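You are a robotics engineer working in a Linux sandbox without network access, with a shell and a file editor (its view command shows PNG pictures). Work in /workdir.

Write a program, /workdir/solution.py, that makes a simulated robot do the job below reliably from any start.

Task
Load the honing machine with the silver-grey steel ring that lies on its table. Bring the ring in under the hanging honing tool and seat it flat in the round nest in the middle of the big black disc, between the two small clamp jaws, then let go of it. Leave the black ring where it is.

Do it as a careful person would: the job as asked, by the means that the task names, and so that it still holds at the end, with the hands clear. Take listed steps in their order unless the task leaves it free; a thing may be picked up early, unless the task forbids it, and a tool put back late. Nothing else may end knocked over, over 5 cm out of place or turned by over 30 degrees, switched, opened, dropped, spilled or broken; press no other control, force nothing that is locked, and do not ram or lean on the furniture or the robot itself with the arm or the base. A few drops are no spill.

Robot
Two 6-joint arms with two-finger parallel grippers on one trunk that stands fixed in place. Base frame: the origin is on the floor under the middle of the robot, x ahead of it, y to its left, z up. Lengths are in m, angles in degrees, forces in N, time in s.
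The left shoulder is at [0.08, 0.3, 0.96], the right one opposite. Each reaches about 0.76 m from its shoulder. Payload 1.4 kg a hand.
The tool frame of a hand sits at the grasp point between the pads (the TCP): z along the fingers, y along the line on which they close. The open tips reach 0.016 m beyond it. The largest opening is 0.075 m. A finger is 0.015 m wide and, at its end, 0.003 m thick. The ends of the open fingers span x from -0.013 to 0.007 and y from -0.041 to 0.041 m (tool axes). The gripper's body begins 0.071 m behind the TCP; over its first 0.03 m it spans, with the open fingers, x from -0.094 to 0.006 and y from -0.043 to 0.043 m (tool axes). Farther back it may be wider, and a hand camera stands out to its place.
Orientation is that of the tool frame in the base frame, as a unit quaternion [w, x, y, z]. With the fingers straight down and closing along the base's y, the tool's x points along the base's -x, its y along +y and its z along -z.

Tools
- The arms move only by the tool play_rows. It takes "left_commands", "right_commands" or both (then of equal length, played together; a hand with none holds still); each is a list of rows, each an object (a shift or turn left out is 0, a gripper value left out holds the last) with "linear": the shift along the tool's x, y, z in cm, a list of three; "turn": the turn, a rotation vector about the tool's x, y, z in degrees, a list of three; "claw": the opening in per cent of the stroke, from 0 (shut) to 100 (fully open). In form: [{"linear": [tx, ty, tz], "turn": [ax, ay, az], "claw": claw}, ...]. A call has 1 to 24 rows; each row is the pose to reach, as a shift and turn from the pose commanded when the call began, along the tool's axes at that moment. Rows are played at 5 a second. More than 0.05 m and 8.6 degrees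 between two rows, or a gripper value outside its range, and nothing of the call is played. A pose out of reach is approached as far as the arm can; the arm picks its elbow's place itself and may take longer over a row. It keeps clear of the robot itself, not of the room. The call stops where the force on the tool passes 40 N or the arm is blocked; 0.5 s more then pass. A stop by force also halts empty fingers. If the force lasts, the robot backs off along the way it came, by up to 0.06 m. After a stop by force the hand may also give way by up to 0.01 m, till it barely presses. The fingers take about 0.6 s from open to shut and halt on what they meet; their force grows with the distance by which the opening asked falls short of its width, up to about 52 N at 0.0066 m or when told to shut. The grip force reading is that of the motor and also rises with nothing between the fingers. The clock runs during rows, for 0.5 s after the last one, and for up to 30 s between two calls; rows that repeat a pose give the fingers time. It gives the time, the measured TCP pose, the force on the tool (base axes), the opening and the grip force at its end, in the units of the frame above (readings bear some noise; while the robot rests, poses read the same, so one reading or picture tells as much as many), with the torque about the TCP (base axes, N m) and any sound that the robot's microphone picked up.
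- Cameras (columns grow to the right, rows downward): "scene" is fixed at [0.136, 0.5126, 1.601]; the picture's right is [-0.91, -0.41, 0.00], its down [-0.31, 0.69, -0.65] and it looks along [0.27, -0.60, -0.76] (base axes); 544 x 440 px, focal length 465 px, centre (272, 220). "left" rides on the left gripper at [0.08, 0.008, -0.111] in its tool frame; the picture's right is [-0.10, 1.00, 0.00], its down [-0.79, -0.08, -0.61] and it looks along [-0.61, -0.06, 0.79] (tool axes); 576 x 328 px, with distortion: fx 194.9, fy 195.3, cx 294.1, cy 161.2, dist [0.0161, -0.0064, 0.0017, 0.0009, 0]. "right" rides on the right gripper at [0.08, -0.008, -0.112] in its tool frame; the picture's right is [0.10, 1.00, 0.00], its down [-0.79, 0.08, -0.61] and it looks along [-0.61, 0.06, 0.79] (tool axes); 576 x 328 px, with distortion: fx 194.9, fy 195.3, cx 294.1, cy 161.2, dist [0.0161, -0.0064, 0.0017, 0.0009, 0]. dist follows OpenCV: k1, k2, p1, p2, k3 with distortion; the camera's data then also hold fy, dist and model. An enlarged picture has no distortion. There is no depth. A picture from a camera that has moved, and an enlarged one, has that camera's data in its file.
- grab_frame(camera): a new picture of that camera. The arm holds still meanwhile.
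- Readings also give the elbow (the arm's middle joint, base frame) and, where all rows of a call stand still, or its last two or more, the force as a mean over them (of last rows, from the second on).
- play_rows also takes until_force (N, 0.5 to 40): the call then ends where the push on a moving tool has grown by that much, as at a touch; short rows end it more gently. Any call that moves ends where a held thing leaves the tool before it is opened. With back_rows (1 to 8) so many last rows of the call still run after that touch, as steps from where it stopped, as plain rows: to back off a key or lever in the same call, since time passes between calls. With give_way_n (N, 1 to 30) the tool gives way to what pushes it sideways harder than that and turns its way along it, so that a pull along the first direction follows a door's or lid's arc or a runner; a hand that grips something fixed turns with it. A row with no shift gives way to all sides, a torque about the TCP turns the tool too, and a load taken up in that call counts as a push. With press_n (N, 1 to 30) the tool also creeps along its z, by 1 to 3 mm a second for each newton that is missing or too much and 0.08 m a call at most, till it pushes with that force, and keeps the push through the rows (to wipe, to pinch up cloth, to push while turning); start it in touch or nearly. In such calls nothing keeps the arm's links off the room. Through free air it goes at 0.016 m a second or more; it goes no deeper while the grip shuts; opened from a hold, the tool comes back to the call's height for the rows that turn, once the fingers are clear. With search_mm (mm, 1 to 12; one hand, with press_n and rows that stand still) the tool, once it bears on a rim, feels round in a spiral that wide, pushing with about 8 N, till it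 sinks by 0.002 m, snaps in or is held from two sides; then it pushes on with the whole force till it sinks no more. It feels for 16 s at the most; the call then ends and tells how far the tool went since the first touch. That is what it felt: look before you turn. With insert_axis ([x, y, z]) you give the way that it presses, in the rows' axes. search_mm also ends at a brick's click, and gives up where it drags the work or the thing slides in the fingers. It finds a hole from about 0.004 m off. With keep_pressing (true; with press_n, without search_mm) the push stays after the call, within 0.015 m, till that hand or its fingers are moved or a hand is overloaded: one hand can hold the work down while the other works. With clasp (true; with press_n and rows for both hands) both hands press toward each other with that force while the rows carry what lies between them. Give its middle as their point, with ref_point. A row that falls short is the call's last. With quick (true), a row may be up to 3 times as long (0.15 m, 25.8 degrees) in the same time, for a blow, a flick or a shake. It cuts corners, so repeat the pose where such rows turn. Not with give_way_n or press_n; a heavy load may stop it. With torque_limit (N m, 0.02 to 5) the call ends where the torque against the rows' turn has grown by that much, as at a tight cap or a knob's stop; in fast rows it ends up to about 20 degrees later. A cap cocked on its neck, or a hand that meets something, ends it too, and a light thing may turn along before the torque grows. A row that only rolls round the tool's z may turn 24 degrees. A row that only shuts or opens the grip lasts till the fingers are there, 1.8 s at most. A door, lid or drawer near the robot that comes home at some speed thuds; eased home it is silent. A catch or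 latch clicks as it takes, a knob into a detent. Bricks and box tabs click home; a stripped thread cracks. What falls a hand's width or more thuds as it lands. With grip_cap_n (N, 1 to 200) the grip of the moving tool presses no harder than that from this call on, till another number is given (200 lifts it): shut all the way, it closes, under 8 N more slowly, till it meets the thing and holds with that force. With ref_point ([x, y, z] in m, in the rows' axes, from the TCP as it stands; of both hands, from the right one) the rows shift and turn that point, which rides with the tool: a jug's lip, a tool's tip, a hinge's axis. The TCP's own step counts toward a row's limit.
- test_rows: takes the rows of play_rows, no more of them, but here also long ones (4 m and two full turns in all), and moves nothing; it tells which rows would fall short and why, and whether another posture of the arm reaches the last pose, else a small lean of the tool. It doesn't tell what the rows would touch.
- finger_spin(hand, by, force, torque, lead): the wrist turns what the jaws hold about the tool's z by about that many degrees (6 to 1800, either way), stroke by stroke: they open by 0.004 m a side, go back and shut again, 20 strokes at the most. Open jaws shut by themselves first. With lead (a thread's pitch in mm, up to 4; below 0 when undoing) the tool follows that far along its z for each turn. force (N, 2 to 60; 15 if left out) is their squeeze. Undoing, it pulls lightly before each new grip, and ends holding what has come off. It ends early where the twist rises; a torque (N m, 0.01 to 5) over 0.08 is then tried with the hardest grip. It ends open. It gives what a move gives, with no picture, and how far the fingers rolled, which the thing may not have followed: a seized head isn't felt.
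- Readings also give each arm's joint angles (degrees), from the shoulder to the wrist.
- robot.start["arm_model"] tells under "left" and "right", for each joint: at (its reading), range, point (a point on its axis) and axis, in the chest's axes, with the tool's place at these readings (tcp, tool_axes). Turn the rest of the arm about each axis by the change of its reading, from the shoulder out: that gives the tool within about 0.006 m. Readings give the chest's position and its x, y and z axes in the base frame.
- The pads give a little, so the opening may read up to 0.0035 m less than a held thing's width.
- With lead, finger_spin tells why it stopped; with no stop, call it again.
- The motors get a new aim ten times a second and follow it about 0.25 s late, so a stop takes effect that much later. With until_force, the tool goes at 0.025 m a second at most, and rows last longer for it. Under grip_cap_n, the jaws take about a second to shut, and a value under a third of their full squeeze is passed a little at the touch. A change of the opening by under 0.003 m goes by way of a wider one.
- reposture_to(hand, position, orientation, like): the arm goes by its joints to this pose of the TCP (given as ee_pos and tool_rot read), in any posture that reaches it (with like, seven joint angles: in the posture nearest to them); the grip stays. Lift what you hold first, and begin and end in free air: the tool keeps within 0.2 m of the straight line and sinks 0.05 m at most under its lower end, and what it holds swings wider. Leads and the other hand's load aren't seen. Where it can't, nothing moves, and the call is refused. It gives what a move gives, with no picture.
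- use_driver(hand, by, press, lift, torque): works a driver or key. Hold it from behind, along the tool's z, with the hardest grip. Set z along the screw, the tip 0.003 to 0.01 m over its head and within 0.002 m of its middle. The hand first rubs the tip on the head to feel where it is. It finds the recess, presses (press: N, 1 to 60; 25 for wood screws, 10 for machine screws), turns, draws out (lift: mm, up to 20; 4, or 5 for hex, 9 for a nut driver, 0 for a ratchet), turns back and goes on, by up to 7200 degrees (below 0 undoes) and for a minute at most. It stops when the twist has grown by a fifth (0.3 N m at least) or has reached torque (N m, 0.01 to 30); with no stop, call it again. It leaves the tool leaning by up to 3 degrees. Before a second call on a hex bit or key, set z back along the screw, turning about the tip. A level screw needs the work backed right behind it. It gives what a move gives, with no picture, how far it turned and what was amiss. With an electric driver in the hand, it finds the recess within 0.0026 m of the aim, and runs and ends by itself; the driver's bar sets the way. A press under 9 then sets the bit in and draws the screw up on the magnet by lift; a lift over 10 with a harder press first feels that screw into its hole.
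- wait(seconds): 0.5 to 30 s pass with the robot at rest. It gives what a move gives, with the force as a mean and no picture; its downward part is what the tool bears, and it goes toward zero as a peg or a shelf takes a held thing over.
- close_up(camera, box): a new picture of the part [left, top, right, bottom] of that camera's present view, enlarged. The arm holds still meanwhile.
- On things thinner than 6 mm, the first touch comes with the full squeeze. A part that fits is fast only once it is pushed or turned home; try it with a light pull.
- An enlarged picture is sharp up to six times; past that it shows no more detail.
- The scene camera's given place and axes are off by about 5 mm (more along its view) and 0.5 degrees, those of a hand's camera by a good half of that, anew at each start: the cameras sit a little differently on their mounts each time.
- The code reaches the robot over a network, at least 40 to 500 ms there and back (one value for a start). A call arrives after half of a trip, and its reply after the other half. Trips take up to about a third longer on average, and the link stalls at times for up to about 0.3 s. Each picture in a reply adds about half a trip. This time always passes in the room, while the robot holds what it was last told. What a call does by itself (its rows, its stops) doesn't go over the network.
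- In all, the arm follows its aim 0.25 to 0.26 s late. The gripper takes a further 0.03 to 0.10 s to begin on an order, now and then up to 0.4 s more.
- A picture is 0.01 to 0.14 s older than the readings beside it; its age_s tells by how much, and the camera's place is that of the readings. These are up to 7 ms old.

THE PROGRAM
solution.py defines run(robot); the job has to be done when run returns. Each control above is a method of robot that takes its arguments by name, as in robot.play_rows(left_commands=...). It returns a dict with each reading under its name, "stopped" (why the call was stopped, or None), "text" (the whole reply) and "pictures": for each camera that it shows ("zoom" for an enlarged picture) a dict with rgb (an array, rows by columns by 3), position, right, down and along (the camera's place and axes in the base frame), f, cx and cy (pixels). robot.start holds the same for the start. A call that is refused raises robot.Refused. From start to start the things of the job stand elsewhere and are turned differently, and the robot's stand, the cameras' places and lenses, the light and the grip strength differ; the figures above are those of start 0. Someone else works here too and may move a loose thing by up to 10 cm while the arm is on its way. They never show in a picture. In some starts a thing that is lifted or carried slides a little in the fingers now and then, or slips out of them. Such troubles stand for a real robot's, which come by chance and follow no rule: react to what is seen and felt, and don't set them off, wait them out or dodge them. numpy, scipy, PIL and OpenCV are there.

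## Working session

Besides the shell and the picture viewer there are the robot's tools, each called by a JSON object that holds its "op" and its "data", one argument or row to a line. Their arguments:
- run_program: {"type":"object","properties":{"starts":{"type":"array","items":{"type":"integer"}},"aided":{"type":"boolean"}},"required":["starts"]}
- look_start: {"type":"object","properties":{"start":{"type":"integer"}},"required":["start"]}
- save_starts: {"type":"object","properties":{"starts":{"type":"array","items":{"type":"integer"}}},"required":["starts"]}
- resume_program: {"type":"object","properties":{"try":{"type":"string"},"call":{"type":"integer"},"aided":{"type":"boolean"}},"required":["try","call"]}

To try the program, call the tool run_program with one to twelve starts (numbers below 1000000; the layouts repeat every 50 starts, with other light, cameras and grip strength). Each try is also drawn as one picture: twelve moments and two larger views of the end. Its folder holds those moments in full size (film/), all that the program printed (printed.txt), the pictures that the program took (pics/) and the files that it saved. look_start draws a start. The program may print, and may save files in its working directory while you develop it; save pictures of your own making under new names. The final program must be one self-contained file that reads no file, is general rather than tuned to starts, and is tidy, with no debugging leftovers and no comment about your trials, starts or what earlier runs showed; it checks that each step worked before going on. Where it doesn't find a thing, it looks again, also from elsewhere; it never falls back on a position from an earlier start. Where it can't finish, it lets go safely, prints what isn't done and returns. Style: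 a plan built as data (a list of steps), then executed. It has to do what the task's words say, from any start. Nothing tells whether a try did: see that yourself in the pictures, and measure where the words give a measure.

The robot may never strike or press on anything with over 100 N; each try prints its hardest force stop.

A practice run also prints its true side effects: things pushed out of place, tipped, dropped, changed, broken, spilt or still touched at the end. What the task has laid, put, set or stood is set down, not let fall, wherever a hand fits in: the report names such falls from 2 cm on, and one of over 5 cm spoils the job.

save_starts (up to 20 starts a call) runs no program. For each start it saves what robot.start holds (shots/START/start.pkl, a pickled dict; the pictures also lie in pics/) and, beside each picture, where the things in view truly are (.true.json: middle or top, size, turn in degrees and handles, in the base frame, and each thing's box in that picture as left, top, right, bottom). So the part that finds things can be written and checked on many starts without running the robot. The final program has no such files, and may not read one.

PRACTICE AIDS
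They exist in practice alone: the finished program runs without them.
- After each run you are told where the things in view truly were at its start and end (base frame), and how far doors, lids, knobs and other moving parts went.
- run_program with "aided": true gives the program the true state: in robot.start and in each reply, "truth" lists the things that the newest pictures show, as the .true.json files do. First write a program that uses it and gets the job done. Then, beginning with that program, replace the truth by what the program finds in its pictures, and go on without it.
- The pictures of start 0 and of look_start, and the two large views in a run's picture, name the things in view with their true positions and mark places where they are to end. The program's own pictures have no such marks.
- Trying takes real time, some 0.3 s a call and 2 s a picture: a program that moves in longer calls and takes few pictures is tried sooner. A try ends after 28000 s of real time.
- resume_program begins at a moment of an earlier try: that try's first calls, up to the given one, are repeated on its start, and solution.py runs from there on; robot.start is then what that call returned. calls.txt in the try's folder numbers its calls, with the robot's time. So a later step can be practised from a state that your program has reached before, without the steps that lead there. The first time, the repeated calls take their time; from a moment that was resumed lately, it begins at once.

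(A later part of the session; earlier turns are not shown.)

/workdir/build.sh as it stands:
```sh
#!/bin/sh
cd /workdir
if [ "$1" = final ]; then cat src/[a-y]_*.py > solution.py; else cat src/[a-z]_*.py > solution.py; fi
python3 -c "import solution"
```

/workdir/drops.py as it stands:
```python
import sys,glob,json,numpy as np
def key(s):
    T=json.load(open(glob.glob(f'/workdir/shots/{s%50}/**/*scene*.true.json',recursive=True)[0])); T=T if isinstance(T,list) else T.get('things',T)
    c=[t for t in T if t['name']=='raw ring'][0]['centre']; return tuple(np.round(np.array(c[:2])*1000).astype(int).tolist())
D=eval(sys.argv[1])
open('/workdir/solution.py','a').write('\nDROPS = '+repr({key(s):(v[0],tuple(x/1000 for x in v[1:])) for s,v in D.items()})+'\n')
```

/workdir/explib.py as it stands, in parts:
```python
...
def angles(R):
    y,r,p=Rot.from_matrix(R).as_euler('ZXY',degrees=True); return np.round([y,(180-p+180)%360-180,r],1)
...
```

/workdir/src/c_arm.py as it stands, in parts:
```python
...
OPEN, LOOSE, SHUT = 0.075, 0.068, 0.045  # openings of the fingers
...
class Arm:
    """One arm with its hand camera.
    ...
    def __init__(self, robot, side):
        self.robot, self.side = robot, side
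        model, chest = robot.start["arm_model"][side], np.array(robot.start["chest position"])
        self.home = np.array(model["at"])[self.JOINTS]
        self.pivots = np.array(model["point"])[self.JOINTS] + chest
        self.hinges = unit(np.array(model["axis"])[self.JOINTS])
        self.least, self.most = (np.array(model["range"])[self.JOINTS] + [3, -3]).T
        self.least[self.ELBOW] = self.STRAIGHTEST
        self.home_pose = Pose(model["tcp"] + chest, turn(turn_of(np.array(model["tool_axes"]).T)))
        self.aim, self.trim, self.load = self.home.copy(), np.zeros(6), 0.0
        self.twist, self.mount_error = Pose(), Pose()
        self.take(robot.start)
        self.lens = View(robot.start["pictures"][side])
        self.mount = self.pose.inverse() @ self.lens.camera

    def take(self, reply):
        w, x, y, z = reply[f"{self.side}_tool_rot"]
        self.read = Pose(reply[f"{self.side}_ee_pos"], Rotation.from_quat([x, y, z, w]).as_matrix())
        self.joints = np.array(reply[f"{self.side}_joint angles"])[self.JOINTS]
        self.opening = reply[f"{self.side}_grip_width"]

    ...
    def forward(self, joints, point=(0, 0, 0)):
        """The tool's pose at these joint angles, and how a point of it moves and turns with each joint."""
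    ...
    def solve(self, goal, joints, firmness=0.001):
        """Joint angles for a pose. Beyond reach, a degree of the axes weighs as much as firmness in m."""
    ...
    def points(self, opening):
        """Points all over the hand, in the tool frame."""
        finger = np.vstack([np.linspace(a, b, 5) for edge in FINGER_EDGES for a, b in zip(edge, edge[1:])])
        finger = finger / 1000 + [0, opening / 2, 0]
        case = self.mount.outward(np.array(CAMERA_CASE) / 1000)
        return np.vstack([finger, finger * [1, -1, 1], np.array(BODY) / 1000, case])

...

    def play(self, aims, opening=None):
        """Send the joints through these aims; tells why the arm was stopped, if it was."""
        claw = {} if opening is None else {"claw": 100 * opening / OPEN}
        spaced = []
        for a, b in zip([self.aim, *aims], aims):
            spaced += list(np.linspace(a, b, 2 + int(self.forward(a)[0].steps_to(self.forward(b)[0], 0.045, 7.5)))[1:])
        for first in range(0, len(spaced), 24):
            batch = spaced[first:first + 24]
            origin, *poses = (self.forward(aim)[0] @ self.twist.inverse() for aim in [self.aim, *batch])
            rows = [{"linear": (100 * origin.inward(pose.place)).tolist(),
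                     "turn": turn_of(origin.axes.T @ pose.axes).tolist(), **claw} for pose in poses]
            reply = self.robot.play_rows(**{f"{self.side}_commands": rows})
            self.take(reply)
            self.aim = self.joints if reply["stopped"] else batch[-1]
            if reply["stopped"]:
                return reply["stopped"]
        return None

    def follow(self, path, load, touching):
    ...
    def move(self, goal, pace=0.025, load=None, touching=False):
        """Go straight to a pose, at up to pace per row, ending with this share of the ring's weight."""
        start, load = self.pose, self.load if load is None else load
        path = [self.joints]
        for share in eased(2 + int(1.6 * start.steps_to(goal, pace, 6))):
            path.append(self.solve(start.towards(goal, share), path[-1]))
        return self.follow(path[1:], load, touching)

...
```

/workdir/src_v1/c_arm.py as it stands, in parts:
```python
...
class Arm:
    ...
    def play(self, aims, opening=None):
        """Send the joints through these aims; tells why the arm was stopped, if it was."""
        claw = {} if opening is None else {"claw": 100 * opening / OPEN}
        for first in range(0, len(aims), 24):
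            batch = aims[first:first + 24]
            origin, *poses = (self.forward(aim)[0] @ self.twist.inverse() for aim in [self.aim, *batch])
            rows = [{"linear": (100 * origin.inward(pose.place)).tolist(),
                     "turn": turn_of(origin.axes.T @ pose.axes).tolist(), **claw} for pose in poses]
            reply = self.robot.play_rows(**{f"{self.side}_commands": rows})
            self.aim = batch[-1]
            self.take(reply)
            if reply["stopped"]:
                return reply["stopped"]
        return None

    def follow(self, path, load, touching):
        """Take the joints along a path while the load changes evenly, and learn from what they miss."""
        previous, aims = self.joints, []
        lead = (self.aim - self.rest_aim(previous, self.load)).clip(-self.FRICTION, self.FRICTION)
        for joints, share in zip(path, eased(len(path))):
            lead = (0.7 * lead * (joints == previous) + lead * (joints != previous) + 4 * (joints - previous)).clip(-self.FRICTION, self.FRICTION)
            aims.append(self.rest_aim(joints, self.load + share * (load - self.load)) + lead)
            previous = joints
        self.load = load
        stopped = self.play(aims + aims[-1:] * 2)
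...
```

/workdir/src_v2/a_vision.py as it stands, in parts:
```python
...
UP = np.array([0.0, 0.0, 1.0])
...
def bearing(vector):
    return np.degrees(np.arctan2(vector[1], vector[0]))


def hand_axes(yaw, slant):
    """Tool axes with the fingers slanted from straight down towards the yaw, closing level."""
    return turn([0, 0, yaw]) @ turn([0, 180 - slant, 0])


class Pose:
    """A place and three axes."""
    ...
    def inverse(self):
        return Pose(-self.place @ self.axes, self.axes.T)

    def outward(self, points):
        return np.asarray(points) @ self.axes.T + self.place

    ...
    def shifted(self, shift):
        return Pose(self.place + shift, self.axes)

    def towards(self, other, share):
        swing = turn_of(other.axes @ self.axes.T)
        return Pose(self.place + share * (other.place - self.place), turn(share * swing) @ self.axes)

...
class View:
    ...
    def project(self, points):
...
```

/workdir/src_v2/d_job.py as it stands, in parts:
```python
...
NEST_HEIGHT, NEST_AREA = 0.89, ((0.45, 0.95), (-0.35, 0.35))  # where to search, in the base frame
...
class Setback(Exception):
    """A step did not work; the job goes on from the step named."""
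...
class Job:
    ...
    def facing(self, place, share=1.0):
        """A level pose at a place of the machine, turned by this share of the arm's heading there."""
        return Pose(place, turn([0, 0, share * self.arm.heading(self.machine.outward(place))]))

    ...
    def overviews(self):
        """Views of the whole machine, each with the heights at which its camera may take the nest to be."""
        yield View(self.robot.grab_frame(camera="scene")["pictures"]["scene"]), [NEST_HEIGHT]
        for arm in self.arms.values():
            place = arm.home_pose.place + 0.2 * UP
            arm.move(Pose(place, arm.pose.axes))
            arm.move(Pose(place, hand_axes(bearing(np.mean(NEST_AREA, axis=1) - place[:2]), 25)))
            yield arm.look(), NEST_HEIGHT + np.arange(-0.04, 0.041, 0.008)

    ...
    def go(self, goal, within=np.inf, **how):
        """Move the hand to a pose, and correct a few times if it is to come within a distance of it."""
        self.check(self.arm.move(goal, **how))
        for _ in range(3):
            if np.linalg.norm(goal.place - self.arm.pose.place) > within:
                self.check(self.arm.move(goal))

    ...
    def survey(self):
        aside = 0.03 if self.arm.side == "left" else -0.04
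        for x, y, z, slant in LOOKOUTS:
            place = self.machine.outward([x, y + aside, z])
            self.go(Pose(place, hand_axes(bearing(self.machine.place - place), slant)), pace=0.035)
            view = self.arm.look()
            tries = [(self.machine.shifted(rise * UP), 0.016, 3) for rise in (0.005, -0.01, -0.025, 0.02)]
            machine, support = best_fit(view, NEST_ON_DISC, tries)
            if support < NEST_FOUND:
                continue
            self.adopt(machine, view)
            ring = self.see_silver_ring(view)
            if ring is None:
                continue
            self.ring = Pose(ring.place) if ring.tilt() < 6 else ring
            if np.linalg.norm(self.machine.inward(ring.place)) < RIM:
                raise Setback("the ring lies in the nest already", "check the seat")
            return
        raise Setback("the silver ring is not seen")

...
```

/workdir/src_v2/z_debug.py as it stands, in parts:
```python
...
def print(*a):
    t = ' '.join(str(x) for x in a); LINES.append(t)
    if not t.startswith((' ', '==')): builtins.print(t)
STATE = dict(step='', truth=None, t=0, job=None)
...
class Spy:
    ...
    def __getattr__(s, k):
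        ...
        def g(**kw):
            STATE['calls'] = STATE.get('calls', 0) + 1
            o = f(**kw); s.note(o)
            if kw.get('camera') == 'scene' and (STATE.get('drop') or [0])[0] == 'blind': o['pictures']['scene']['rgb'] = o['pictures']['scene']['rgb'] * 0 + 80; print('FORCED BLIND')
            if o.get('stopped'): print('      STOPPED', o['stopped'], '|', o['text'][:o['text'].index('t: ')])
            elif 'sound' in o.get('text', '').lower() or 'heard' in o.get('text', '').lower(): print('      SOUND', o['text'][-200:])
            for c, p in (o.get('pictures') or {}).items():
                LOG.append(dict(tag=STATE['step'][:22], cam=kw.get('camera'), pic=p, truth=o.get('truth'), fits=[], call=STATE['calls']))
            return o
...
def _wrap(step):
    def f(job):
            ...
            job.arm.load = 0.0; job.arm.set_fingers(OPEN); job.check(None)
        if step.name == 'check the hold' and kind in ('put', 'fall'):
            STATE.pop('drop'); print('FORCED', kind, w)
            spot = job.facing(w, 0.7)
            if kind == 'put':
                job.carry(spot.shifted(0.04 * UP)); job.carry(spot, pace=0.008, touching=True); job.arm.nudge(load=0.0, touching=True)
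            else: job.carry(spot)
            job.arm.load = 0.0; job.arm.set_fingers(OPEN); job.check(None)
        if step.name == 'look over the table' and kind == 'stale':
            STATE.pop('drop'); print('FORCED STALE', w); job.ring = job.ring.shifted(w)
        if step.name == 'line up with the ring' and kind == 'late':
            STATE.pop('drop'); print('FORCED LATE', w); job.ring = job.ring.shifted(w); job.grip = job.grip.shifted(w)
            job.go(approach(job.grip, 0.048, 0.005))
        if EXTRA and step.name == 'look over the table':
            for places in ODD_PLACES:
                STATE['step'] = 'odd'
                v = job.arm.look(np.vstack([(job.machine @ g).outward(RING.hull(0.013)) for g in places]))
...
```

```bash
cd /workdir; python3 - <<'E'
p='src/c_arm.py'; s=open(p).read()
s=s.replace('''        self.aim, self.trim, self.load = self.home.copy(), np.zeros(6), 0.0
''','''        self.aim, self.trim, self.load, self.in_step = self.home.copy(), np.zeros(6), 0.0, True
''')
s=s.replace('''            origin, *poses = (self.forward(aim)[0] @ self.twist.inverse() for aim in [self.aim, *batch])
''','''            origin, *poses = (self.command(aim) for aim in [self.aim, *batch])
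''')
s=s.replace('''            self.aim = self.joints if reply["stopped"] else batch[-1]
            if reply["stopped"]:
                return reply["stopped"]
        return None
''','''            self.aim = batch[-1]
            if reply["stopped"] or "out of reach" in reply["text"]:
                self.aim, self.in_step = self.joints, False
                return reply["stopped"] or "out of reach"
        return None

    def get_in_step(self):
        """Rows count from the robot's last command, which is only roughly known after a stop: set it anew."""
        if not self.in_step:
            self.in_step, self.trim = True, np.zeros(6)
            pose = self.command(self.aim)
            x, y, z, w = Rotation.from_matrix(pose.axes).as_quat().tolist()
            self.take(self.robot.reposture_to(hand=self.side, position=pose.place.tolist(), orientation=[w, x, y, z],
                                              like=np.insert(self.aim, 2, 0.0).tolist()))
''')
s=s.replace('''    def play(self, aims, opening=None):''','''    def command(self, aim):
        """The pose, as the robot reckons it, that aims the joints at these angles."""
        return self.forward(aim)[0] @ self.twist.inverse()

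    def play(self, aims, opening=None):''')
open(p,'w').write(s)
p='src/d_job.py'; s=open(p).read()
s=s.replace('''            place = arm.home_pose.place + 0.2 * UP
            arm.move(Pose(place, arm.pose.axes))
            arm.move(Pose(place, hand_axes(bearing(np.mean(NEST_AREA, axis=1) - place[:2]), 25)))
''','''            place = arm.home_pose.place + 0.15 * UP
            arm.move(Pose(place, hand_axes(bearing(np.mean(NEST_AREA, axis=1) - place[:2]), 45)))
''')
s=s.replace('''slant)), pace=0.035)
''','''slant)), pace=0.035)
            self.arm.get_in_step()
''')
open(p,'w').write(s)
p='src/z_debug.py'; s=open(p).read()
s=s.replace('''            elif 'sound' in''','''            elif 'out of reach' in o.get('text', ''): print('OUT OF REACH', [(a, b) for a, b in o.items() if 'reach' in a])
            elif 'sound' in''')
s=s.replace('''        if step.name == 'look over the table' and kind == 'stale':''','''        if step.name == 'look over the table' and kind == 'bump':
            STATE.pop('drop'); print('FORCED BUMP', w)
            spot = job.facing(w, 0.7) @ Pose([0, 0, 0], hand_axes(0, 30))
            job.go(spot.shifted(0.09 * UP)); job.go(spot, pace=0.008); print('no stop')
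            job.go(spot.shifted(-0.03 * UP), pace=0.008); print('no stop'); raise Setback('bumped')
        if step.name == 'look over the table' and kind == 'stale':''')
open(p,'w').write(s)
E
./build.sh; cat > t17.py <<'E'
from dev import *
class R: pass
r=R(); r.start=pickle.load(open('shots/0/start.pkl','rb'))
for side in ('left','right'):
    arm=Arm(r,side)
    for rise,sl in ((.15,45),(.15,35),(.12,35),(.18,45)):
        place = arm.home_pose.place + rise * UP
        goal=Pose(place, hand_axes(bearing(np.mean(NEST_AREA, axis=1) - place[:2]), sl))
        q=arm.joints; worst=0; low=9
        for sh in np.linspace(0,1,20):
            g=arm.pose.towards(goal,sh); q=arm.solve(g,q); worst=max(worst,q[3]); low=min(low,arm.forward(q)[0].outward(arm.points(OPEN))[:,2].min())
        arm.lens.camera=arm.forward(q)[0]@arm.mount
        print(side,rise,sl,q,worst,low,1000*(arm.forward(q)[0].place-goal.place),arm.lens.project(np.array([[.63,-.03,.89],[.73,.07,.89],[.46,-.03,.87]])).round().tolist())
E
python3 t17.py
```

```text
left 0.15 45 [-17.12 -26.39 118.16  58.19  54.77 -44.93] 58.18738528296239 0.8700217882861968 [-0.  0.  0.] [[280.0, 133.0], [324.0, 131.0], [231.0, 115.0]]
left 0.15 35 [-10.87 -20.71 111.23  64.56  64.6  -42.72] 64.55623519390882 0.8700217882861968 [-0.  0.  0.] [[282.0, 160.0], [326.0, 158.0], [235.0, 140.0]]
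left 0.12 35 [-10.87 -21.87 118.87  58.08  64.6  -42.72] 58.077118382135346 0.8700217882861968 [-0.  0.  0.] [[283.0, 169.0], [327.0, 167.0], [235.0, 151.0]]
left 0.18 45 [-17.12 -24.66 110.18  64.44  54.77 -44.93] 64.44377203452025 0.8700217882861968 [-0.  0.  0.] [[279.0, 124.0], [323.0, 122.0], [231.0, 103.0]]
right 0.15 45 [-12.65  -5.06 102.86  53.93  53.41 -47.93] 59.95794019094233 0.8692453225467701 [-0.  0.  0.] [[299.0, 122.0], [296.0, 136.0], [364.0, 99.0]]
right 0.15 35 [ -8.24   0.11  94.3   62.77  62.72 -47.44] 62.76782366552248 0.8692453225467701 [-0.  0.  0.] [[297.0, 147.0], [293.0, 163.0], [358.0, 123.0]]
right 0.12 35 [ -8.24  -0.56 101.83  55.91  62.72 -47.44] 59.95794019094233 0.8692453225467701 [-0.  0.  0.] [[297.0, 158.0], [293.0, 171.0], [359.0, 136.0]]
right 0.18 45 [-12.65  -4.    94.98  60.75  53.41 -47.93] 60.749809182857014 0.8692453225467701 [-0.  0.  0.] [[300.0, 111.0], [296.0, 127.0], [364.0, 85.0]]
```

```bash
cd /workdir; sed -i 's/place\[:2\]), 45)))/place[:2]), 35)))/' src/d_job.py; ./build.sh; python3 drops.py "{0:('blind',),12:('blind',),7:('blind',),13:('blind',),1:('bump',-215,20,-25),4:('bump',-215,0,-25),22:('bump',-215,30,-25)}"; python3 -c "import solution"; cat summ.py
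```

```text
import sys,glob,re,pickle,numpy as np
for d in sorted(glob.glob(f'runs/{sys.argv[1]}_start*'),key=lambda d:int(d.split('start')[1])):
    try: L=open(d+'/debug.txt').read().split('\n')
    except: print(d,'no debug'); continue
    step='';cen=0;tips=[];elb=[];msgs=[];held=''
    for l in L:
        l=re.sub(' +',' ',l)
        if l.startswith('=='): step=l[3:9]
        elif l.startswith(' #'):
            if step=='centre': cen+=1
            if step in('centre','lower '): elb.append(float(re.search(r'elb (\S+)',l).group(1)))
        elif l.startswith(' SEEN') or l.startswith(' held tip'):
            t=np.array(re.search(r'tip \[([^\]]*)\]',l).group(1).split(),float)
            if not tips or abs(t[2]-tips[-1][1])>2.5: tips.append((t[0],t[2],step))
            if l.startswith(' held'): held=l[l.index(']')+2:]
        elif l and not l.startswith(' '): msgs.append(l[:60])
    print(d.split('start')[1],'nudges',cen,'elb',(min(elb),max(elb)) if elb else '', 'tips',[(float(a),float(b),c) for a,b,c in tips],held,[m for m in msgs if not m.startswith('Done')])
```

{"op": "run_program", "data": {
  "starts": [0,12,7,13,1,4,22],
  "aided": true
}}

```text
start 0: the program ran to its end; ended at 61 s after 33 calls; force stops 0; side effects: none; picture: runs/024_start0/film.png
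truly, at the start (base frame, m): raw ring middle [0.416, -0.12, 0.871], turned -159.0 degrees; honing nest top [0.63, -0.03, 0.89], turned -90.0 degrees; master ring middle [0.46, 0.12, 0.871], turned -90.0 degrees; clamp jaw middle [0.63, -0.099, 0.909], slid to -0.0 (shut 0.0, open 0.022); clamp jaw middle [0.63, 0.039, 0.909], slid to -0.0 (shut 0.0, open 0.022)
truly, at the end (base frame, m): raw ring middle [0.629, -0.031, 0.901], turned -166.0 degrees; honing nest top [0.63, -0.03, 0.89], turned -90.0 degrees; clamp jaw middle [0.63, -0.099, 0.909], slid to -0.0 (shut 0.0, open 0.022); master ring middle [0.46, 0.12, 0.871], turned -90.0 degrees; clamp jaw middle [0.63, 0.039, 0.909], slid to -0.0 (shut 0.0, open 0.022); honing mandrel middle [0.63, -0.03, 1.196], turned to 0.0 degrees (shut 0.0, open 360.0)
truly, parts that move: clamp jaw slides from 0 (shut) to 22 (open) mm: -0 at the start, -0 to -0 on the way, -0 at the end; honing mandrel turns from 0 (shut) to 360 (open) degrees: 0 at the start, 0 to 0 on the way, 0 at the end
FORCED BLIND
Done: the ring lies flat in the nest.

start 12: the program ran to its end; ended at 60 s after 32 calls; force stops 0; side effects: none; picture: runs/024_start12/film.png
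truly, at the start (base frame, m): raw ring middle [0.521, 0.004, 0.871], turned -40.0 degrees; honing nest top [0.73, 0.07, 0.89], turned -90.0 degrees; master ring middle [0.56, 0.226, 0.871], turned -90.0 degrees; clamp jaw middle [0.73, 0.139, 0.909], slid to -0.0 (shut 0.0, open 0.022); clamp jaw middle [0.73, 0.001, 0.909], slid to -0.0 (shut 0.0, open 0.022)
truly, at the end (base frame, m): raw ring middle [0.729, 0.071, 0.901], turned -24.0 degrees; honing nest top [0.73, 0.07, 0.89], turned -90.0 degrees; master ring middle [0.56, 0.226, 0.871], turned -90.0 degrees; clamp jaw middle [0.73, 0.139, 0.909], slid to -0.0 (shut 0.0, open 0.022); clamp jaw middle [0.73, 0.001, 0.909], slid to -0.0 (shut 0.0, open 0.022); honing mandrel middle [0.73, 0.07, 1.196], turned to 0.0 degrees (shut 0.0, open 360.0)
truly, parts that move: clamp jaw slides from 0 (shut) to 22 (open) mm: -0 at the start, -0 to -0 on the way, -0 at the end; honing mandrel turns from 0 (shut) to 360 (open) degrees: 0 at the start, 0 to 0 on the way, 0 at the end
FORCED BLIND
Done: the ring lies flat in the nest.

start 7: the program ran to its end; ended at 62 s after 33 calls; force stops 0; side effects: none; picture: runs/024_start7/film.png
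truly, at the start (base frame, m): raw ring middle [0.421, -0.128, 0.871], turned 87.0 degrees; honing nest top [0.63, -0.03, 0.89], turned -90.0 degrees; master ring middle [0.444, 0.087, 0.871], turned -90.0 degrees; clamp jaw middle [0.63, -0.099, 0.909], slid to -0.0 (shut 0.0, open 0.022); clamp jaw middle [0.63, 0.039, 0.909], slid to -0.0 (shut 0.0, open 0.022)
truly, at the end (base frame, m): raw ring middle [0.628, -0.031, 0.901], turned 78.0 degrees; honing nest top [0.63, -0.03, 0.89], turned -90.0 degrees; master ring middle [0.444, 0.087, 0.871], turned -90.0 degrees; clamp jaw middle [0.63, -0.099, 0.909], slid to -0.0 (shut 0.0, open 0.022); clamp jaw middle [0.63, 0.039, 0.909], slid to -0.0 (shut 0.0, open 0.022); honing mandrel middle [0.63, -0.03, 1.196], turned to 0.0 degrees (shut 0.0, open 360.0)
truly, parts that move: clamp jaw slides from 0 (shut) to 22 (open) mm: -0 at the start, -0 to -0 on the way, -0 at the end; honing mandrel turns from 0 (shut) to 360 (open) degrees: 0 at the start, 0 to 0 on the way, 0 at the end
FORCED BLIND
Done: the ring lies flat in the nest.

start 13: the program ran to its end; ended at 57 s after 31 calls; force stops 0; side effects: none; picture: runs/024_start13/film.png
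truly, at the start (base frame, m): raw ring middle [0.515, -0.027, 0.871], turned 62.0 degrees; honing nest top [0.73, 0.02, 0.89], turned -90.0 degrees; master ring middle [0.533, 0.137, 0.871], turned -90.0 degrees; clamp jaw middle [0.73, 0.089, 0.909], slid to -0.0 (shut 0.0, open 0.022); clamp jaw middle [0.73, -0.049, 0.909], slid to -0.0 (shut 0.0, open 0.022)
truly, at the end (base frame, m): raw ring middle [0.73, 0.02, 0.901], turned 55.0 degrees; honing nest top [0.73, 0.02, 0.89], turned -90.0 degrees; master ring middle [0.533, 0.137, 0.871], turned -90.0 degrees; clamp jaw middle [0.73, 0.089, 0.909], slid to -0.0 (shut 0.0, open 0.022); clamp jaw middle [0.73, -0.049, 0.909], slid to -0.0 (shut 0.0, open 0.022); honing mandrel middle [0.73, 0.02, 1.196], turned to 0.0 degrees (shut 0.0, open 360.0)
truly, parts that move: clamp jaw slides from 0 (shut) to 22 (open) mm: -0 at the start, -0 to -0 on the way, -0 at the end; honing mandrel turns from 0 (shut) to 360 (open) degrees: 0 at the start, 0 to 0 on the way, 0 at the end
FORCED BLIND
Done: the ring lies flat in the nest.

start 1: the program ran to its end; ended at 70 s after 38 calls; force stops 0; side effects: none; picture: runs/024_start1/film.png
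truly, at the start (base frame, m): raw ring middle [0.439, -0.102, 0.871], turned -89.0 degrees; honing nest top [0.63, -0.03, 0.89], turned -90.0 degrees; master ring middle [0.46, 0.128, 0.871], turned -90.0 degrees; clamp jaw middle [0.63, -0.099, 0.909], slid to -0.0 (shut 0.0, open 0.022); clamp jaw middle [0.63, 0.039, 0.909], slid to -0.0 (shut 0.0, open 0.022)
truly, at the end (base frame, m): raw ring middle [0.629, -0.031, 0.901], turned -96.0 degrees; honing nest top [0.63, -0.03, 0.89], turned -90.0 degrees; master ring middle [0.46, 0.128, 0.871], turned -90.0 degrees; clamp jaw middle [0.63, -0.099, 0.909], slid to -0.0 (shut 0.0, open 0.022); clamp jaw middle [0.63, 0.039, 0.909], slid to -0.0 (shut 0.0, open 0.022); honing mandrel middle [0.63, -0.03, 1.196], turned to 0.0 degrees (shut 0.0, open 360.0)
truly, parts that move: clamp jaw slides from 0 (shut) to 22 (open) mm: -0 at the start, -0 to -0 on the way, -0 at the end; honing mandrel turns from 0 (shut) to 360 (open) degrees: 0 at the start, 0 to 0 on the way, 0 at the end
FORCED BUMP (-0.215, 0.02, -0.025)
OUT OF REACH [('right hand out of reach, approached as far as the arm can', "row 20 (row 20: the arm would meet the robot's body; short by 0.022 m and 0.0 degrees)")]
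look over the table: the arm was stopped (out of reach)
Done: the ring lies flat in the nest.

start 4: the program ran to its end; ended at 90 s after 42 calls; force stops 0; side effects: none; picture: runs/024_start4/film.png
truly, at the start (base frame, m): raw ring middle [0.426, -0.125, 0.871], turned 7.0 degrees; honing nest top [0.63, -0.03, 0.89], turned -90.0 degrees; master ring middle [0.46, 0.116, 0.871], turned -90.0 degrees; clamp jaw middle [0.63, -0.099, 0.909], slid to -0.0 (shut 0.0, open 0.022); clamp jaw middle [0.63, 0.039, 0.909], slid to -0.0 (shut 0.0, open 0.022)
truly, at the end (base frame, m): raw ring middle [0.629, -0.03, 0.901], turned -2.0 degrees; honing nest top [0.63, -0.03, 0.89], turned -90.0 degrees; master ring middle [0.46, 0.116, 0.871], turned -90.0 degrees; clamp jaw middle [0.63, -0.099, 0.909], slid to -0.0 (shut 0.0, open 0.022); clamp jaw middle [0.63, 0.039, 0.909], slid to -0.0 (shut 0.0, open 0.022); honing mandrel middle [0.63, -0.03, 1.196], turned to 0.0 degrees (shut 0.0, open 360.0)
truly, parts that move: clamp jaw slides from 0 (shut) to 22 (open) mm: -0 at the start, -0 to -0 on the way, -0 at the end; honing mandrel turns from 0 (shut) to 360 (open) degrees: 0 at the start, 0 to 0 on the way, 0 at the end
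FORCED BUMP (-0.215, 0.0, -0.025)
OUT OF REACH [('right hand out of reach, approached as far as the arm can', "row 20 (row 20: the arm would meet the robot's body; short by 0.02 m and 0.0 degrees)")]
look over the table: the arm was stopped (out of reach)
Done: the ring lies flat in the nest.

start 22: the program ran to its end; ended at 97 s after 40 calls; force stops 0; side effects: none; picture: runs/024_start22/film.png
truly, at the start (base frame, m): raw ring middle [0.469, -0.068, 0.871], turned -141.0 degrees; honing nest top [0.68, 0.02, 0.89], turned -90.0 degrees; clamp jaw middle [0.68, 0.089, 0.909], slid to -0.0 (shut 0.0, open 0.022); clamp jaw middle [0.68, -0.049, 0.909], slid to -0.0 (shut 0.0, open 0.022)
truly, at the end (base frame, m): raw ring middle [0.679, 0.02, 0.901], turned -118.0 degrees; honing nest top [0.68, 0.02, 0.89], turned -90.0 degrees; master ring middle [0.51, 0.17, 0.871], turned -90.0 degrees; clamp jaw middle [0.68, 0.089, 0.909], slid to -0.0 (shut 0.0, open 0.022); clamp jaw middle [0.68, -0.049, 0.909], slid to -0.0 (shut 0.0, open 0.022); honing mandrel middle [0.68, 0.02, 1.196], turned to 0.0 degrees (shut 0.0, open 360.0)
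truly, parts that move: clamp jaw slides from 0 (shut) to 22 (open) mm: -0 at the start, -0 to -0 on the way, -0 at the end; honing mandrel turns from 0 (shut) to 360 (open) degrees: 0 at the start, 0 to 0 on the way, 0 at the end
FORCED BUMP (-0.215, 0.03, -0.025)
OUT OF REACH [('left hand out of reach, approached as far as the arm can', "row 20 (row 20: the arm would meet the robot's body; short by 0.013 m and 0.0 degrees)")]
look over the table: the arm was stopped (out of reach)
Done: the ring lies flat in the nest.
```

```bash
cd /workdir; for s in 1 4 22; do echo "--- $s"; grep -v "      fit\|brightness" runs/024_start$s/debug.txt | sed -n 4,26p | cut -c1-290; done; python3 summ.py 024
```

```text
--- 1
    #3 t3.7 miss [ 0.2 -0.   1. ] hand [-229.8 -280.1   19.3] [0.  4.2 0.3] ask [ 0.  -3.6  0.   0.   0.   0. ] got [ 0.  -3.9  0.2 -0.3  0.   0. ] lag [ 0.  -0.5 -0.2  0.3 -0.   0. ] elb 93.4 w 74.8 L0.0 TRUE ring [-191.  -72.  -30.] tilt 0
    #4 t6.5 miss [-1.4 -0.2  0.2] hand [-236.4 -280.7   85.2] [-0.1  4.   0.5] ask [-0.1 -2.7 -9.   9.  -0.1 -0.1] got [-0.2 -2.7 -9.   9.  -0.2  0. ] lag [-0.1 -0.7 -0.5  0.4 -0.2 -0.4] elb 82.0 w 74.8 L0.0 TRUE ring [-191.  -72.  -30.] tilt 0
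== look over the table t 6.5 call 4
    #5 t10.1 miss [-0.8  0.5 -4.7] hand [-280.9  -40.1   95.3] [ 8.1 37.8 -0.4] ask [ 9. -9.  9. -9.  9.  9.] got [ 9. -9.  9. -9.  9.  9.] lag [ 0.1  0.5 -0.5 -0.1  0.2  0.2] elb 105.6 w 74.8 L0.0 TRUE ring [-191.  -72.  -30.] tilt 0
FORCED BUMP (-0.215, 0.02, -0.025)
OUT OF REACH [('right hand out of reach, approached as far as the arm can', "row 20 (row 20: the arm would meet the robot's body; short by 0.022 m and 0.0 degrees)")]
    #8 t16.0 miss [ 232.1 -433.8  444.1] hand [-378.4  -15.1  -57.2] [10.6 37.9 -0.6] ask [ 9.   9.  -9.  -9.  -6.7  9. ] got [ 9.   4.9  9.  -9.   4.7  9. ] lag [ 0. -0.  0. -0. -0.  0.] elb 136.8 w 74.8 L0.0 TRUE ring [-191.  -72.  -30.] tilt 0
look over the table: the arm was stopped (out of reach)
== free the hand t 16.0 call 8
    #9 t19.1 miss [-0.8 -0.1 -1.8] hand [-374.6   -8.3  -38.5] [10.5 39.9  2. ] ask [ 0.  -3.9  0.   0.   0.   0. ] got [ 0.  -3.4 -0.2  0.3 -0.1  0. ] lag [-0.  -1.1 -0.1 -0.1  0.1 -0.1] elb 136.6 w 74.8 L0.0 TRUE ring [-191.  -72.  -30.] tilt 0
    #10 t23.3 miss [-0.3  0.  -0.4] hand [-418.6  -18.6   84.6] [10.3 39.8  2. ] ask [ 7.7 -9.  -9.   9.   3.4  7.9] got [ 7.6 -9.  -9.   9.   3.4  8.1] lag [ 0.3 -1.1 -0.5  0.4  0.4  0. ] elb 120.2 w 74.8 L0.0 TRUE ring [-191.  -72.  -30.] tilt 0
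== look over the table t 23.3 call 10
    #11 t25.9 miss [ 1.4  0.  -2.8] hand [-278.9  -39.1   97.2] [ 8.2 38.2 -0.5] ask [-9.   9.  -9.  -5.1 -9.  -9. ] got [-9.   9.  -9.  -5.6 -9.  -9. ] lag [-0.4 -0.1 -0.6  0.3 -0.8 -0.3] elb 104.8 w 74.8 L0.0 TRUE ring [-191.  -72.  -30.] tilt 0
== line up with the ring t 26.7 call 14
    #15 t30.9 miss [0.3 1.  0.9] hand [-221.7  -77.3   65.2] [16.8 61.8 -0. ] ask [-9.  -8.2  9.  -9.  -6.7 -9. ] got [-9.  -8.2  9.  -9.  -6.6 -9. ] lag [-0.4 -0.1  0.9 -1.1 -0.4 -0.4] elb 135.3 w 74.8 L0.0 TRUE ring [-191.  -72.  -30.] tilt 0
    #17 t32.7 miss [-0.8 -1.  -1. ] hand [-207.8  -75.4   41.1] [16.8 63.1  0.1] ask [-0.3  6.6  1.7 -9.  -0.1 -0.5] got [-0.5  6.6  1.7 -9.  -0.3 -0.5] lag [-0.1  0.6  0.6 -1.  -0.1 -0.3] elb 137.0 w 74.8 L0.0 TRUE ring [-191.  -72.  -30.] tilt 0
    grip [16.8 63.2  0. ] [-191.4  -69.3  -18. ] ring [-193.1  -69.8  -29.6] [-1.1 -0.7] TRUE ring [-191.  -72.  -30.] tilt 0
== grip the ring t 32.7 call 18
    #19 t35.6 miss [-0.7 -1.  -0.9] hand [-202.9  -73.9   -6.8] [16.8 63.   0.1] ask [-0.1  9.   4.1 -9.   0.  -0. ] got [-0.2  9.   4.2 -9.  -0.1  0.1] lag [-0.1  0.6  0.5 -0.9  0.1 -0.5] elb 141.2 w 74.8 L0.0 TRUE ring [-191.  -72.  -30.] tilt 0
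== lift the ring t 37.1 call 20
    #21 t38.9 miss [ 0.3 -0.4  0.7] hand [-202.3  -73.3   -5.6] [16.8 63.3  0.2] ask [0. 0. 0. 0. 0. 0.] got [-0.1  0.   0.  -0.1 -0.2  0. ] lag [ 0.1  0.1  0.2 -0.3  0.3 -0.1] elb 141.2 w 59.2 L0.9 TRUE ring [-191.  -73.  -30.] tilt 0
    #22 t41.0 miss [-1.  -0.  -0.3] hand [-203.2  -73.8   34.1] [16.6 63.3  0.1] ask [-0.  -7.2 -4.   9.   0.   0.1] got [ 0.1 -7.2 -4.   9.   0.3  0.3] lag [-0.2 -0.6 -0.4  0.2  0.   0.1] elb 137.2 w 59.2 L1.0 TRUE ring [-191.  -74.    9.] tilt 0
== check the hold t 41.0 call 22
--- 4
    #3 t4.8 miss [ 0.3  0.2 -0.9] hand [-228.3 -270.2   17.6] [-0.1  4.1 -0.3] ask [ 0.  -3.6  0.   0.   0.   0. ] got [ 0.  -3.4  0.   0.   0.   0.1] lag [ 0.  -1.  -0.   0.  -0.  -0.1] elb 93.2 w 75.2 L0.0 TRUE ring [-204.  -95.  -30.] tilt 0
    #4 t7.8 miss [-3.   0.6  0.6] hand [-236.3 -269.2   85.6] [-0.   4.  -0.3] ask [ 0.  -2.5 -9.   9.  -0.1  0. ] got [ 0.1 -3.1 -9.   9.   0.   0.1] lag [ 0.1 -0.3 -1.2  0.6 -0.3  0. ] elb 82.0 w 75.2 L0.0 TRUE ring [-204.  -95.  -30.] tilt 0
== look over the table t 7.8 call 4
    #5 t11.5 miss [ 1.9 -0.2 -3.4] hand [-278.4  -39.    96.6] [ 7.9 37.7 -0.2] ask [ 9. -9.  9. -9.  9.  9.] got [ 9. -9.  9. -9.  9.  9.] lag [ 0.2  0.2  0.3 -0.3  0.3  0.2] elb 106.9 w 75.2 L0.0 TRUE ring [-204.  -95.  -30.] tilt 0
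FORCED BUMP (-0.215, 0.0, -0.025)
OUT OF REACH [('right hand out of reach, approached as far as the arm can', "row 20 (row 20: the arm would meet the robot's body; short by 0.02 m and 0.0 degrees)")]
    #8 t18.7 miss [ 245.7 -566.7  366.2] hand [-367.   -47.9  -66.1] [14.  34.5 -4.4] ask [ 9.   9.  -9.  -9.  -3.1  9. ] got [ 9.   4.   9.  -9.   4.8  9. ] lag [ 0.  0. -0.  0.  0.  0.] elb 139.7 w 75.2 L0.0 TRUE ring [-204.  -95.  -30.] tilt 0
look over the table: the arm was stopped (out of reach)
== free the hand t 18.7 call 8
    #9 t22.2 miss [ 0.6  0.6 -0.8] hand [-362.9  -40.6  -46.8] [13.7 37.6 -1.7] ask [ 0. -4.  0.  0.  0.  0.] got [ 0.3 -3.7  0.2 -0.5  0.4  0.2] lag [-0.3 -1.  -0.4  0.6 -0.4 -0.3] elb 139.9 w 75.2 L0.0 TRUE ring [-204.  -95.  -30.] tilt 0
    #10 t26.6 miss [-2.2  1.7 -0.6] hand [-407.4  -50.    84.4] [13.8 37.6 -2. ] ask [ 7.6 -9.  -9.   9.   3.7  7.6] got [ 8.2 -9.  -9.   9.   4.   8.1] lag [-0.5 -0.7 -1.   0.4 -0.2 -0.3] elb 121.3 w 75.2 L0.0 TRUE ring [-204.  -95.  -30.] tilt 0
== look over the table t 26.6 call 10
    #11 t29.3 miss [-0.2  1.9 -2.5] hand [-281.4  -38.6   97.5] [ 8.2 38.1 -0.4] ask [-9.   9.  -9.  -7.6 -8.5 -9. ] got [-9.   9.  -9.  -8.  -8.1 -9. ] lag [-0.8  0.5 -1.1 -0.1 -1.  -0.6] elb 105.9 w 75.2 L0.0 TRUE ring [-204.  -95.  -30.] tilt 0
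== line up with the ring t 30.4 call 14
    #15 t35.9 miss [ 0.5 -0.3  0.8] hand [-232.3 -105.4   64.3] [17.1 62.  -0. ] ask [-9. -9.  9. -9. -9. -9.] got [-9. -9.  9. -9. -9. -9.] lag [-0.1 -0.5  0.5 -0.5 -0.2 -0.2] elb 142.7 w 75.2 L0.0 TRUE ring [-204.  -95.  -30.] tilt 0
    #17 t38.5 miss [-0.6  0.6 -1.5] hand [-220.4 -100.7   39.6] [16.9 63.9 -0. ] ask [-1.7  4.1  2.9 -9.  -1.2 -1.1] got [-1.6  4.2  2.9 -9.  -1.1 -1. ] lag [-0.3  0.5  0.5 -1.  -0.4 -0.4] elb 145.6 w 75.2 L0.0 TRUE ring [-204.  -95.  -30.] tilt 0
    grip [17.  64.3  0. ] [-203.2  -96.   -18.7] ring [-204.6  -96.7  -30.3] [-2.6  0.7] TRUE ring [-204.  -95.  -30.] tilt 0
== grip the ring t 38.5 call 18
    #19 t42.1 miss [-0.2  0.6 -1.7] hand [-215.2  -99.1   -8.6] [17.2 64.2  0.2] ask [-0.3  9.   5.2 -9.  -0.3 -0.2] got [-0.3  9.   5.5 -9.  -0.6 -0.1] lag [-0.2  0.2  0.1 -0.1 -0.1 -0.4] elb 151.1 w 75.2 L0.0 TRUE ring [-204.  -95.  -30.] tilt 0
== lift the ring t 44.0 call 20
    #21 t46.0 miss [ 0.9 -0.3  1.1] hand [-214.6  -97.8   -7. ] [17.3 64.5  0. ] ask [0. 0. 0. 0. 0. 0.] got [ 0.   0.   0.  -0.2  0.  -0.1] lag [-0.  -0.  -0.   0.3  0.   0. ] elb 151.0 w 59.3 L0.9 TRUE ring [-204.  -96.  -30.] tilt 0
    #22 t48.5 miss [ 0.8 -1.4  0.6] hand [-213.3  -98.7   33.6] [17.2 64.9 -0.2] ask [-0.  -8.2 -4.8  9.   0.1 -0.1] got [-0.2 -8.1 -4.7  9.   0.  -0.3] lag [ 0.1 -0.8 -0.7  1.1  0.3 -0.1] elb 146.3 w 59.3 L1.0 TRUE ring [-203.  -96.   10.] tilt 0
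== check the hold t 48.5 call 22
--- 22
    #3 t5.1 miss [-0.5 -0.2 -0.6] hand [-267.6  271.2   17.7] [-0.4  3.4  0.4] ask [ 0.  -3.6  0.   0.   0.   0. ] got [ 0.  -3.5  0.   0.   0.   0. ] lag [ 0.  -0.9  0.   0.  -0.   0. ] elb 93.1 w 75.1 L0.0 TRUE ring [-211.  -88.  -30.] tilt 0
    #4 t8.2 miss [-1.7 -0.9  0.1] hand [-273.5  269.9   85.1] [-0.3  3.2  0.4] ask [ 0.1 -2.5 -9.   9.  -0.   0.1] got [ 0.2 -2.6 -9.   9.  -0.1  0.4] lag [ 0.1 -0.8 -0.6  0.2 -0.1  0. ] elb 81.3 w 75.1 L0.0 TRUE ring [-211.  -88.  -30.] tilt 0
== look over the table t 8.2 call 4
    #5 t12.0 miss [ 1.6  0.4 -0.2] hand [-278.5   29.4   99.8] [-6.1 37.9 -0.2] ask [ 9. -9.  9. -9.  9.  9.] got [ 9. -9.  9. -9.  9.  9.] lag [ 0.4  0.4 -0.1 -0.7  0.6  0.3] elb 97.8 w 75.1 L0.0 TRUE ring [-211.  -88.  -30.] tilt 0
FORCED BUMP (-0.215, 0.03, -0.025)
OUT OF REACH [('left hand out of reach, approached as far as the arm can', "row 20 (row 20: the arm would meet the robot's body; short by 0.013 m and 0.0 degrees)")]
    #8 t20.3 miss [325.4 437.9 375.7] hand [-395.7   45.5  -58.2] [-11.9  38.4   2.8] ask [ 9.   9.  -9.   8.   3.6  9. ] got [ 9.   0.8  9.  -9.   4.2  9. ] lag [0. 0. 0. 0. 0. 0.] elb 134.4 w 75.1 L0.0 TRUE ring [-211.  -88.  -30.] tilt 0
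look over the table: the arm was stopped (out of reach)
== free the hand t 20.3 call 8
    #9 t23.9 miss [-1.3 -0.3 -2.7] hand [-392.    40.4  -40.4] [-11.8  41.    0.4] ask [ 0.  -3.7  0.   0.   0.   0. ] got [ 0.1 -3.4  0.3 -0.4  0.2  0.1] lag [-0.1 -1.  -0.2  0.3 -0.1 -0.2] elb 134.7 w 75.1 L0.0 TRUE ring [-211.  -88.  -30.] tilt 0
    #10 t28.5 miss [-2.6 -1.7 -2.9] hand [-440.    50.4   82.1] [-11.9  41.    0.8] ask [ 7.2 -9.  -9.   9.   3.4  7. ] got [ 7.7 -9.  -9.   9.   3.8  7.4] lag [-0.3 -0.9 -1.   0.4 -0.  -0.2] elb 120.3 w 75.1 L0.0 TRUE ring [-211.  -88.  -30.] tilt 0
== look over the table t 28.5 call 10
    #11 t31.7 miss [-1.6 -1.  -3.6] hand [-281.9   30.2   96.4] [-6.3 38.   0.7] ask [-9.   9.  -9.   1.3 -9.  -9. ] got [-9.   9.  -9.   0.9 -9.  -9. ] lag [-0.6  0.6 -1.4  0.9 -1.  -0.5] elb 89.6 w 75.1 L0.0 TRUE ring [-211.  -88.  -30.] tilt 0
== line up with the ring t 32.8 call 14
    #15 t39.1 miss [-0.2 -0.6 -1.9] hand [-240.6  -66.7   61.4] [-31.9  62.7  -0.2] ask [ 3.6  3.9  9.  -9.  -8.5 -9. ] got [ 3.5  4.   9.  -9.  -8.9 -9. ] lag [ 0.3  0.6  0.6 -0.8  0.  -0.5] elb 107.8 w 75.1 L0.0 TRUE ring [-211.  -88.  -30.] tilt 0
    #17 t42.1 miss [-0.5 -0.4 -1.4] hand [-228.7  -73.8   39.5] [-32.   65.3   0.3] ask [ 0.1  4.5  1.  -8.3  0.6 -0.6] got [ 0.2  4.6  0.9 -8.1  0.7 -0.9] lag [ 0.2  0.6  0.6 -0.8  0.4 -0.1] elb 108.7 w 75.1 L0.0 TRUE ring [-211.  -88.  -30.] tilt 0
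    grip [-31.8  65.1  -0. ] [-213.4  -83.   -18.8] ring [-214.7  -82.1  -30.4] [-2.1  0.4] TRUE ring [-211.  -88.  -30.] tilt 0
== grip the ring t 42.1 call 18
    #19 t46.1 miss [-0.9  0.  -1.6] hand [-224.5  -76.    -8.7] [-31.8  65.    0.1] ask [-0.4  6.4  2.7 -8.8 -0.4  0.2] got [-0.4  6.5  2.9 -9.  -0.4  0.1] lag [-0.2  0.5  0.3 -0.4 -0.2  0.5] elb 111.6 w 75.1 L0.0 TRUE ring [-211.  -88.  -30.] tilt 0
== lift the ring t 48.0 call 20
    #21 t50.2 miss [ 0.4 -0.4  1.4] hand [-223.3  -76.8   -6.6] [-31.6  65.6  -0.2] ask [0. 0. 0. 0. 0. 0.] got [ 0.1 -0.1  0.  -0.2  0.2  0.1] lag [-0.1  0.1  0.1  0.2 -0.1  0.1] elb 111.7 w 59.7 L0.9 TRUE ring [-211.  -88.  -30.] tilt 0
    #22 t52.8 miss [-0.2  1.  -1.2] hand [-222.8  -75.9   32.2] [-31.3  65.5  -0.4] ask [ 0.  -4.9 -3.1  8.   0.1  0.1] got [-0.1 -4.8 -3.1  8.   0.2  0.4] lag [ 0.1 -1.  -0.4  0.6  0.3  0.1] elb 108.6 w 59.7 L1.0 TRUE ring [-210.  -87.    8.] tilt 0
== check the hold t 52.8 call 22
0 nudges 1 elb (75.9, 76.0) tips [(3.1, 10.4, 'check ')] [-0. 61.9 0. ] cost 0.20 reach 30.0 seat [ 0. 0. 10.1] ['FORCED BLIND']
1 nudges 1 elb (80.3, 80.4) tips [(-0.4, 11.7, 'check ')] [-0. 62.7 0. ] cost 0.13 reach 30.0 seat [ 0. 0. 10.1] ['FORCED BUMP (-0.215, 0.02, -0.025)', "OUT OF REACH [('right hand out of reach, approached as far a", 'look over the table: the arm was stopped (out of reach)']
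4 nudges 3 elb (84.9, 85.3) tips [(2.0, 10.1, 'check ')] [-0. 62. 0.] cost 0.17 reach 30.0 seat [ 0. 0. 10.4] ['FORCED BUMP (-0.215, 0.0, -0.025)', "OUT OF REACH [('right hand out of reach, approached as far a", 'look over the table: the arm was stopped (out of reach)']
7 nudges 1 elb (83.4, 83.6) tips [(3.7, 11.1, 'check '), (4.6, 14.3, 'centre')] [-0. 62.4 0. ] cost 0.19 reach 30.0 seat [ 0. 0. 10.4] ['FORCED BLIND']
12 nudges 1 elb (46.2, 47.1) tips [(2.6, 16.1, 'check ')] [-0. 64.4 0. ] cost 0.07 reach 19.8 seat [ 0. 0. -7.7] ['FORCED BLIND']
13 nudges 1 elb (31.4, 33.0) tips [(-1.5, 11.9, 'check ')] [-0. 66.5 0. ] cost 1.90 reach 0.1 seat [ 0.2 1. -22.2] ['FORCED BLIND']
22 nudges 2 elb (55.8, 55.9) tips [(3.8, 10.9, 'check ')] [-0. 62.6 0. ] cost 0.13 reach 30.0 seat [ 0. 0. -9.7] ['FORCED BUMP (-0.215, 0.03, -0.025)', "OUT OF REACH [('left hand out of reach, approached as far as", 'look over the table: the arm was stopped (out of reach)']
```

```bash
cd /workdir; sed -i "s/spot = job.facing(w, 0.7) @ Pose(\[0, 0, 0\], hand_axes(0, 30))/spot = job.machine @ job.facing(w, 0.7) @ Pose([0, 0, 0], hand_axes(0, 30))/; s/job.go(spot.shifted(-0.03 \* UP), pace=0.008)/job.go(spot.shifted(-0.07 * UP), pace=0.008)/" src/z_debug.py; ./build.sh; python3 drops.py "{1:('bump',-215,20,-25),4:('bump',-215,0,-25),22:('bump',-215,30,-25),13:('bump',-215,40,-25)}"; python3 -c "import solution"
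```

```text
(no output)
```

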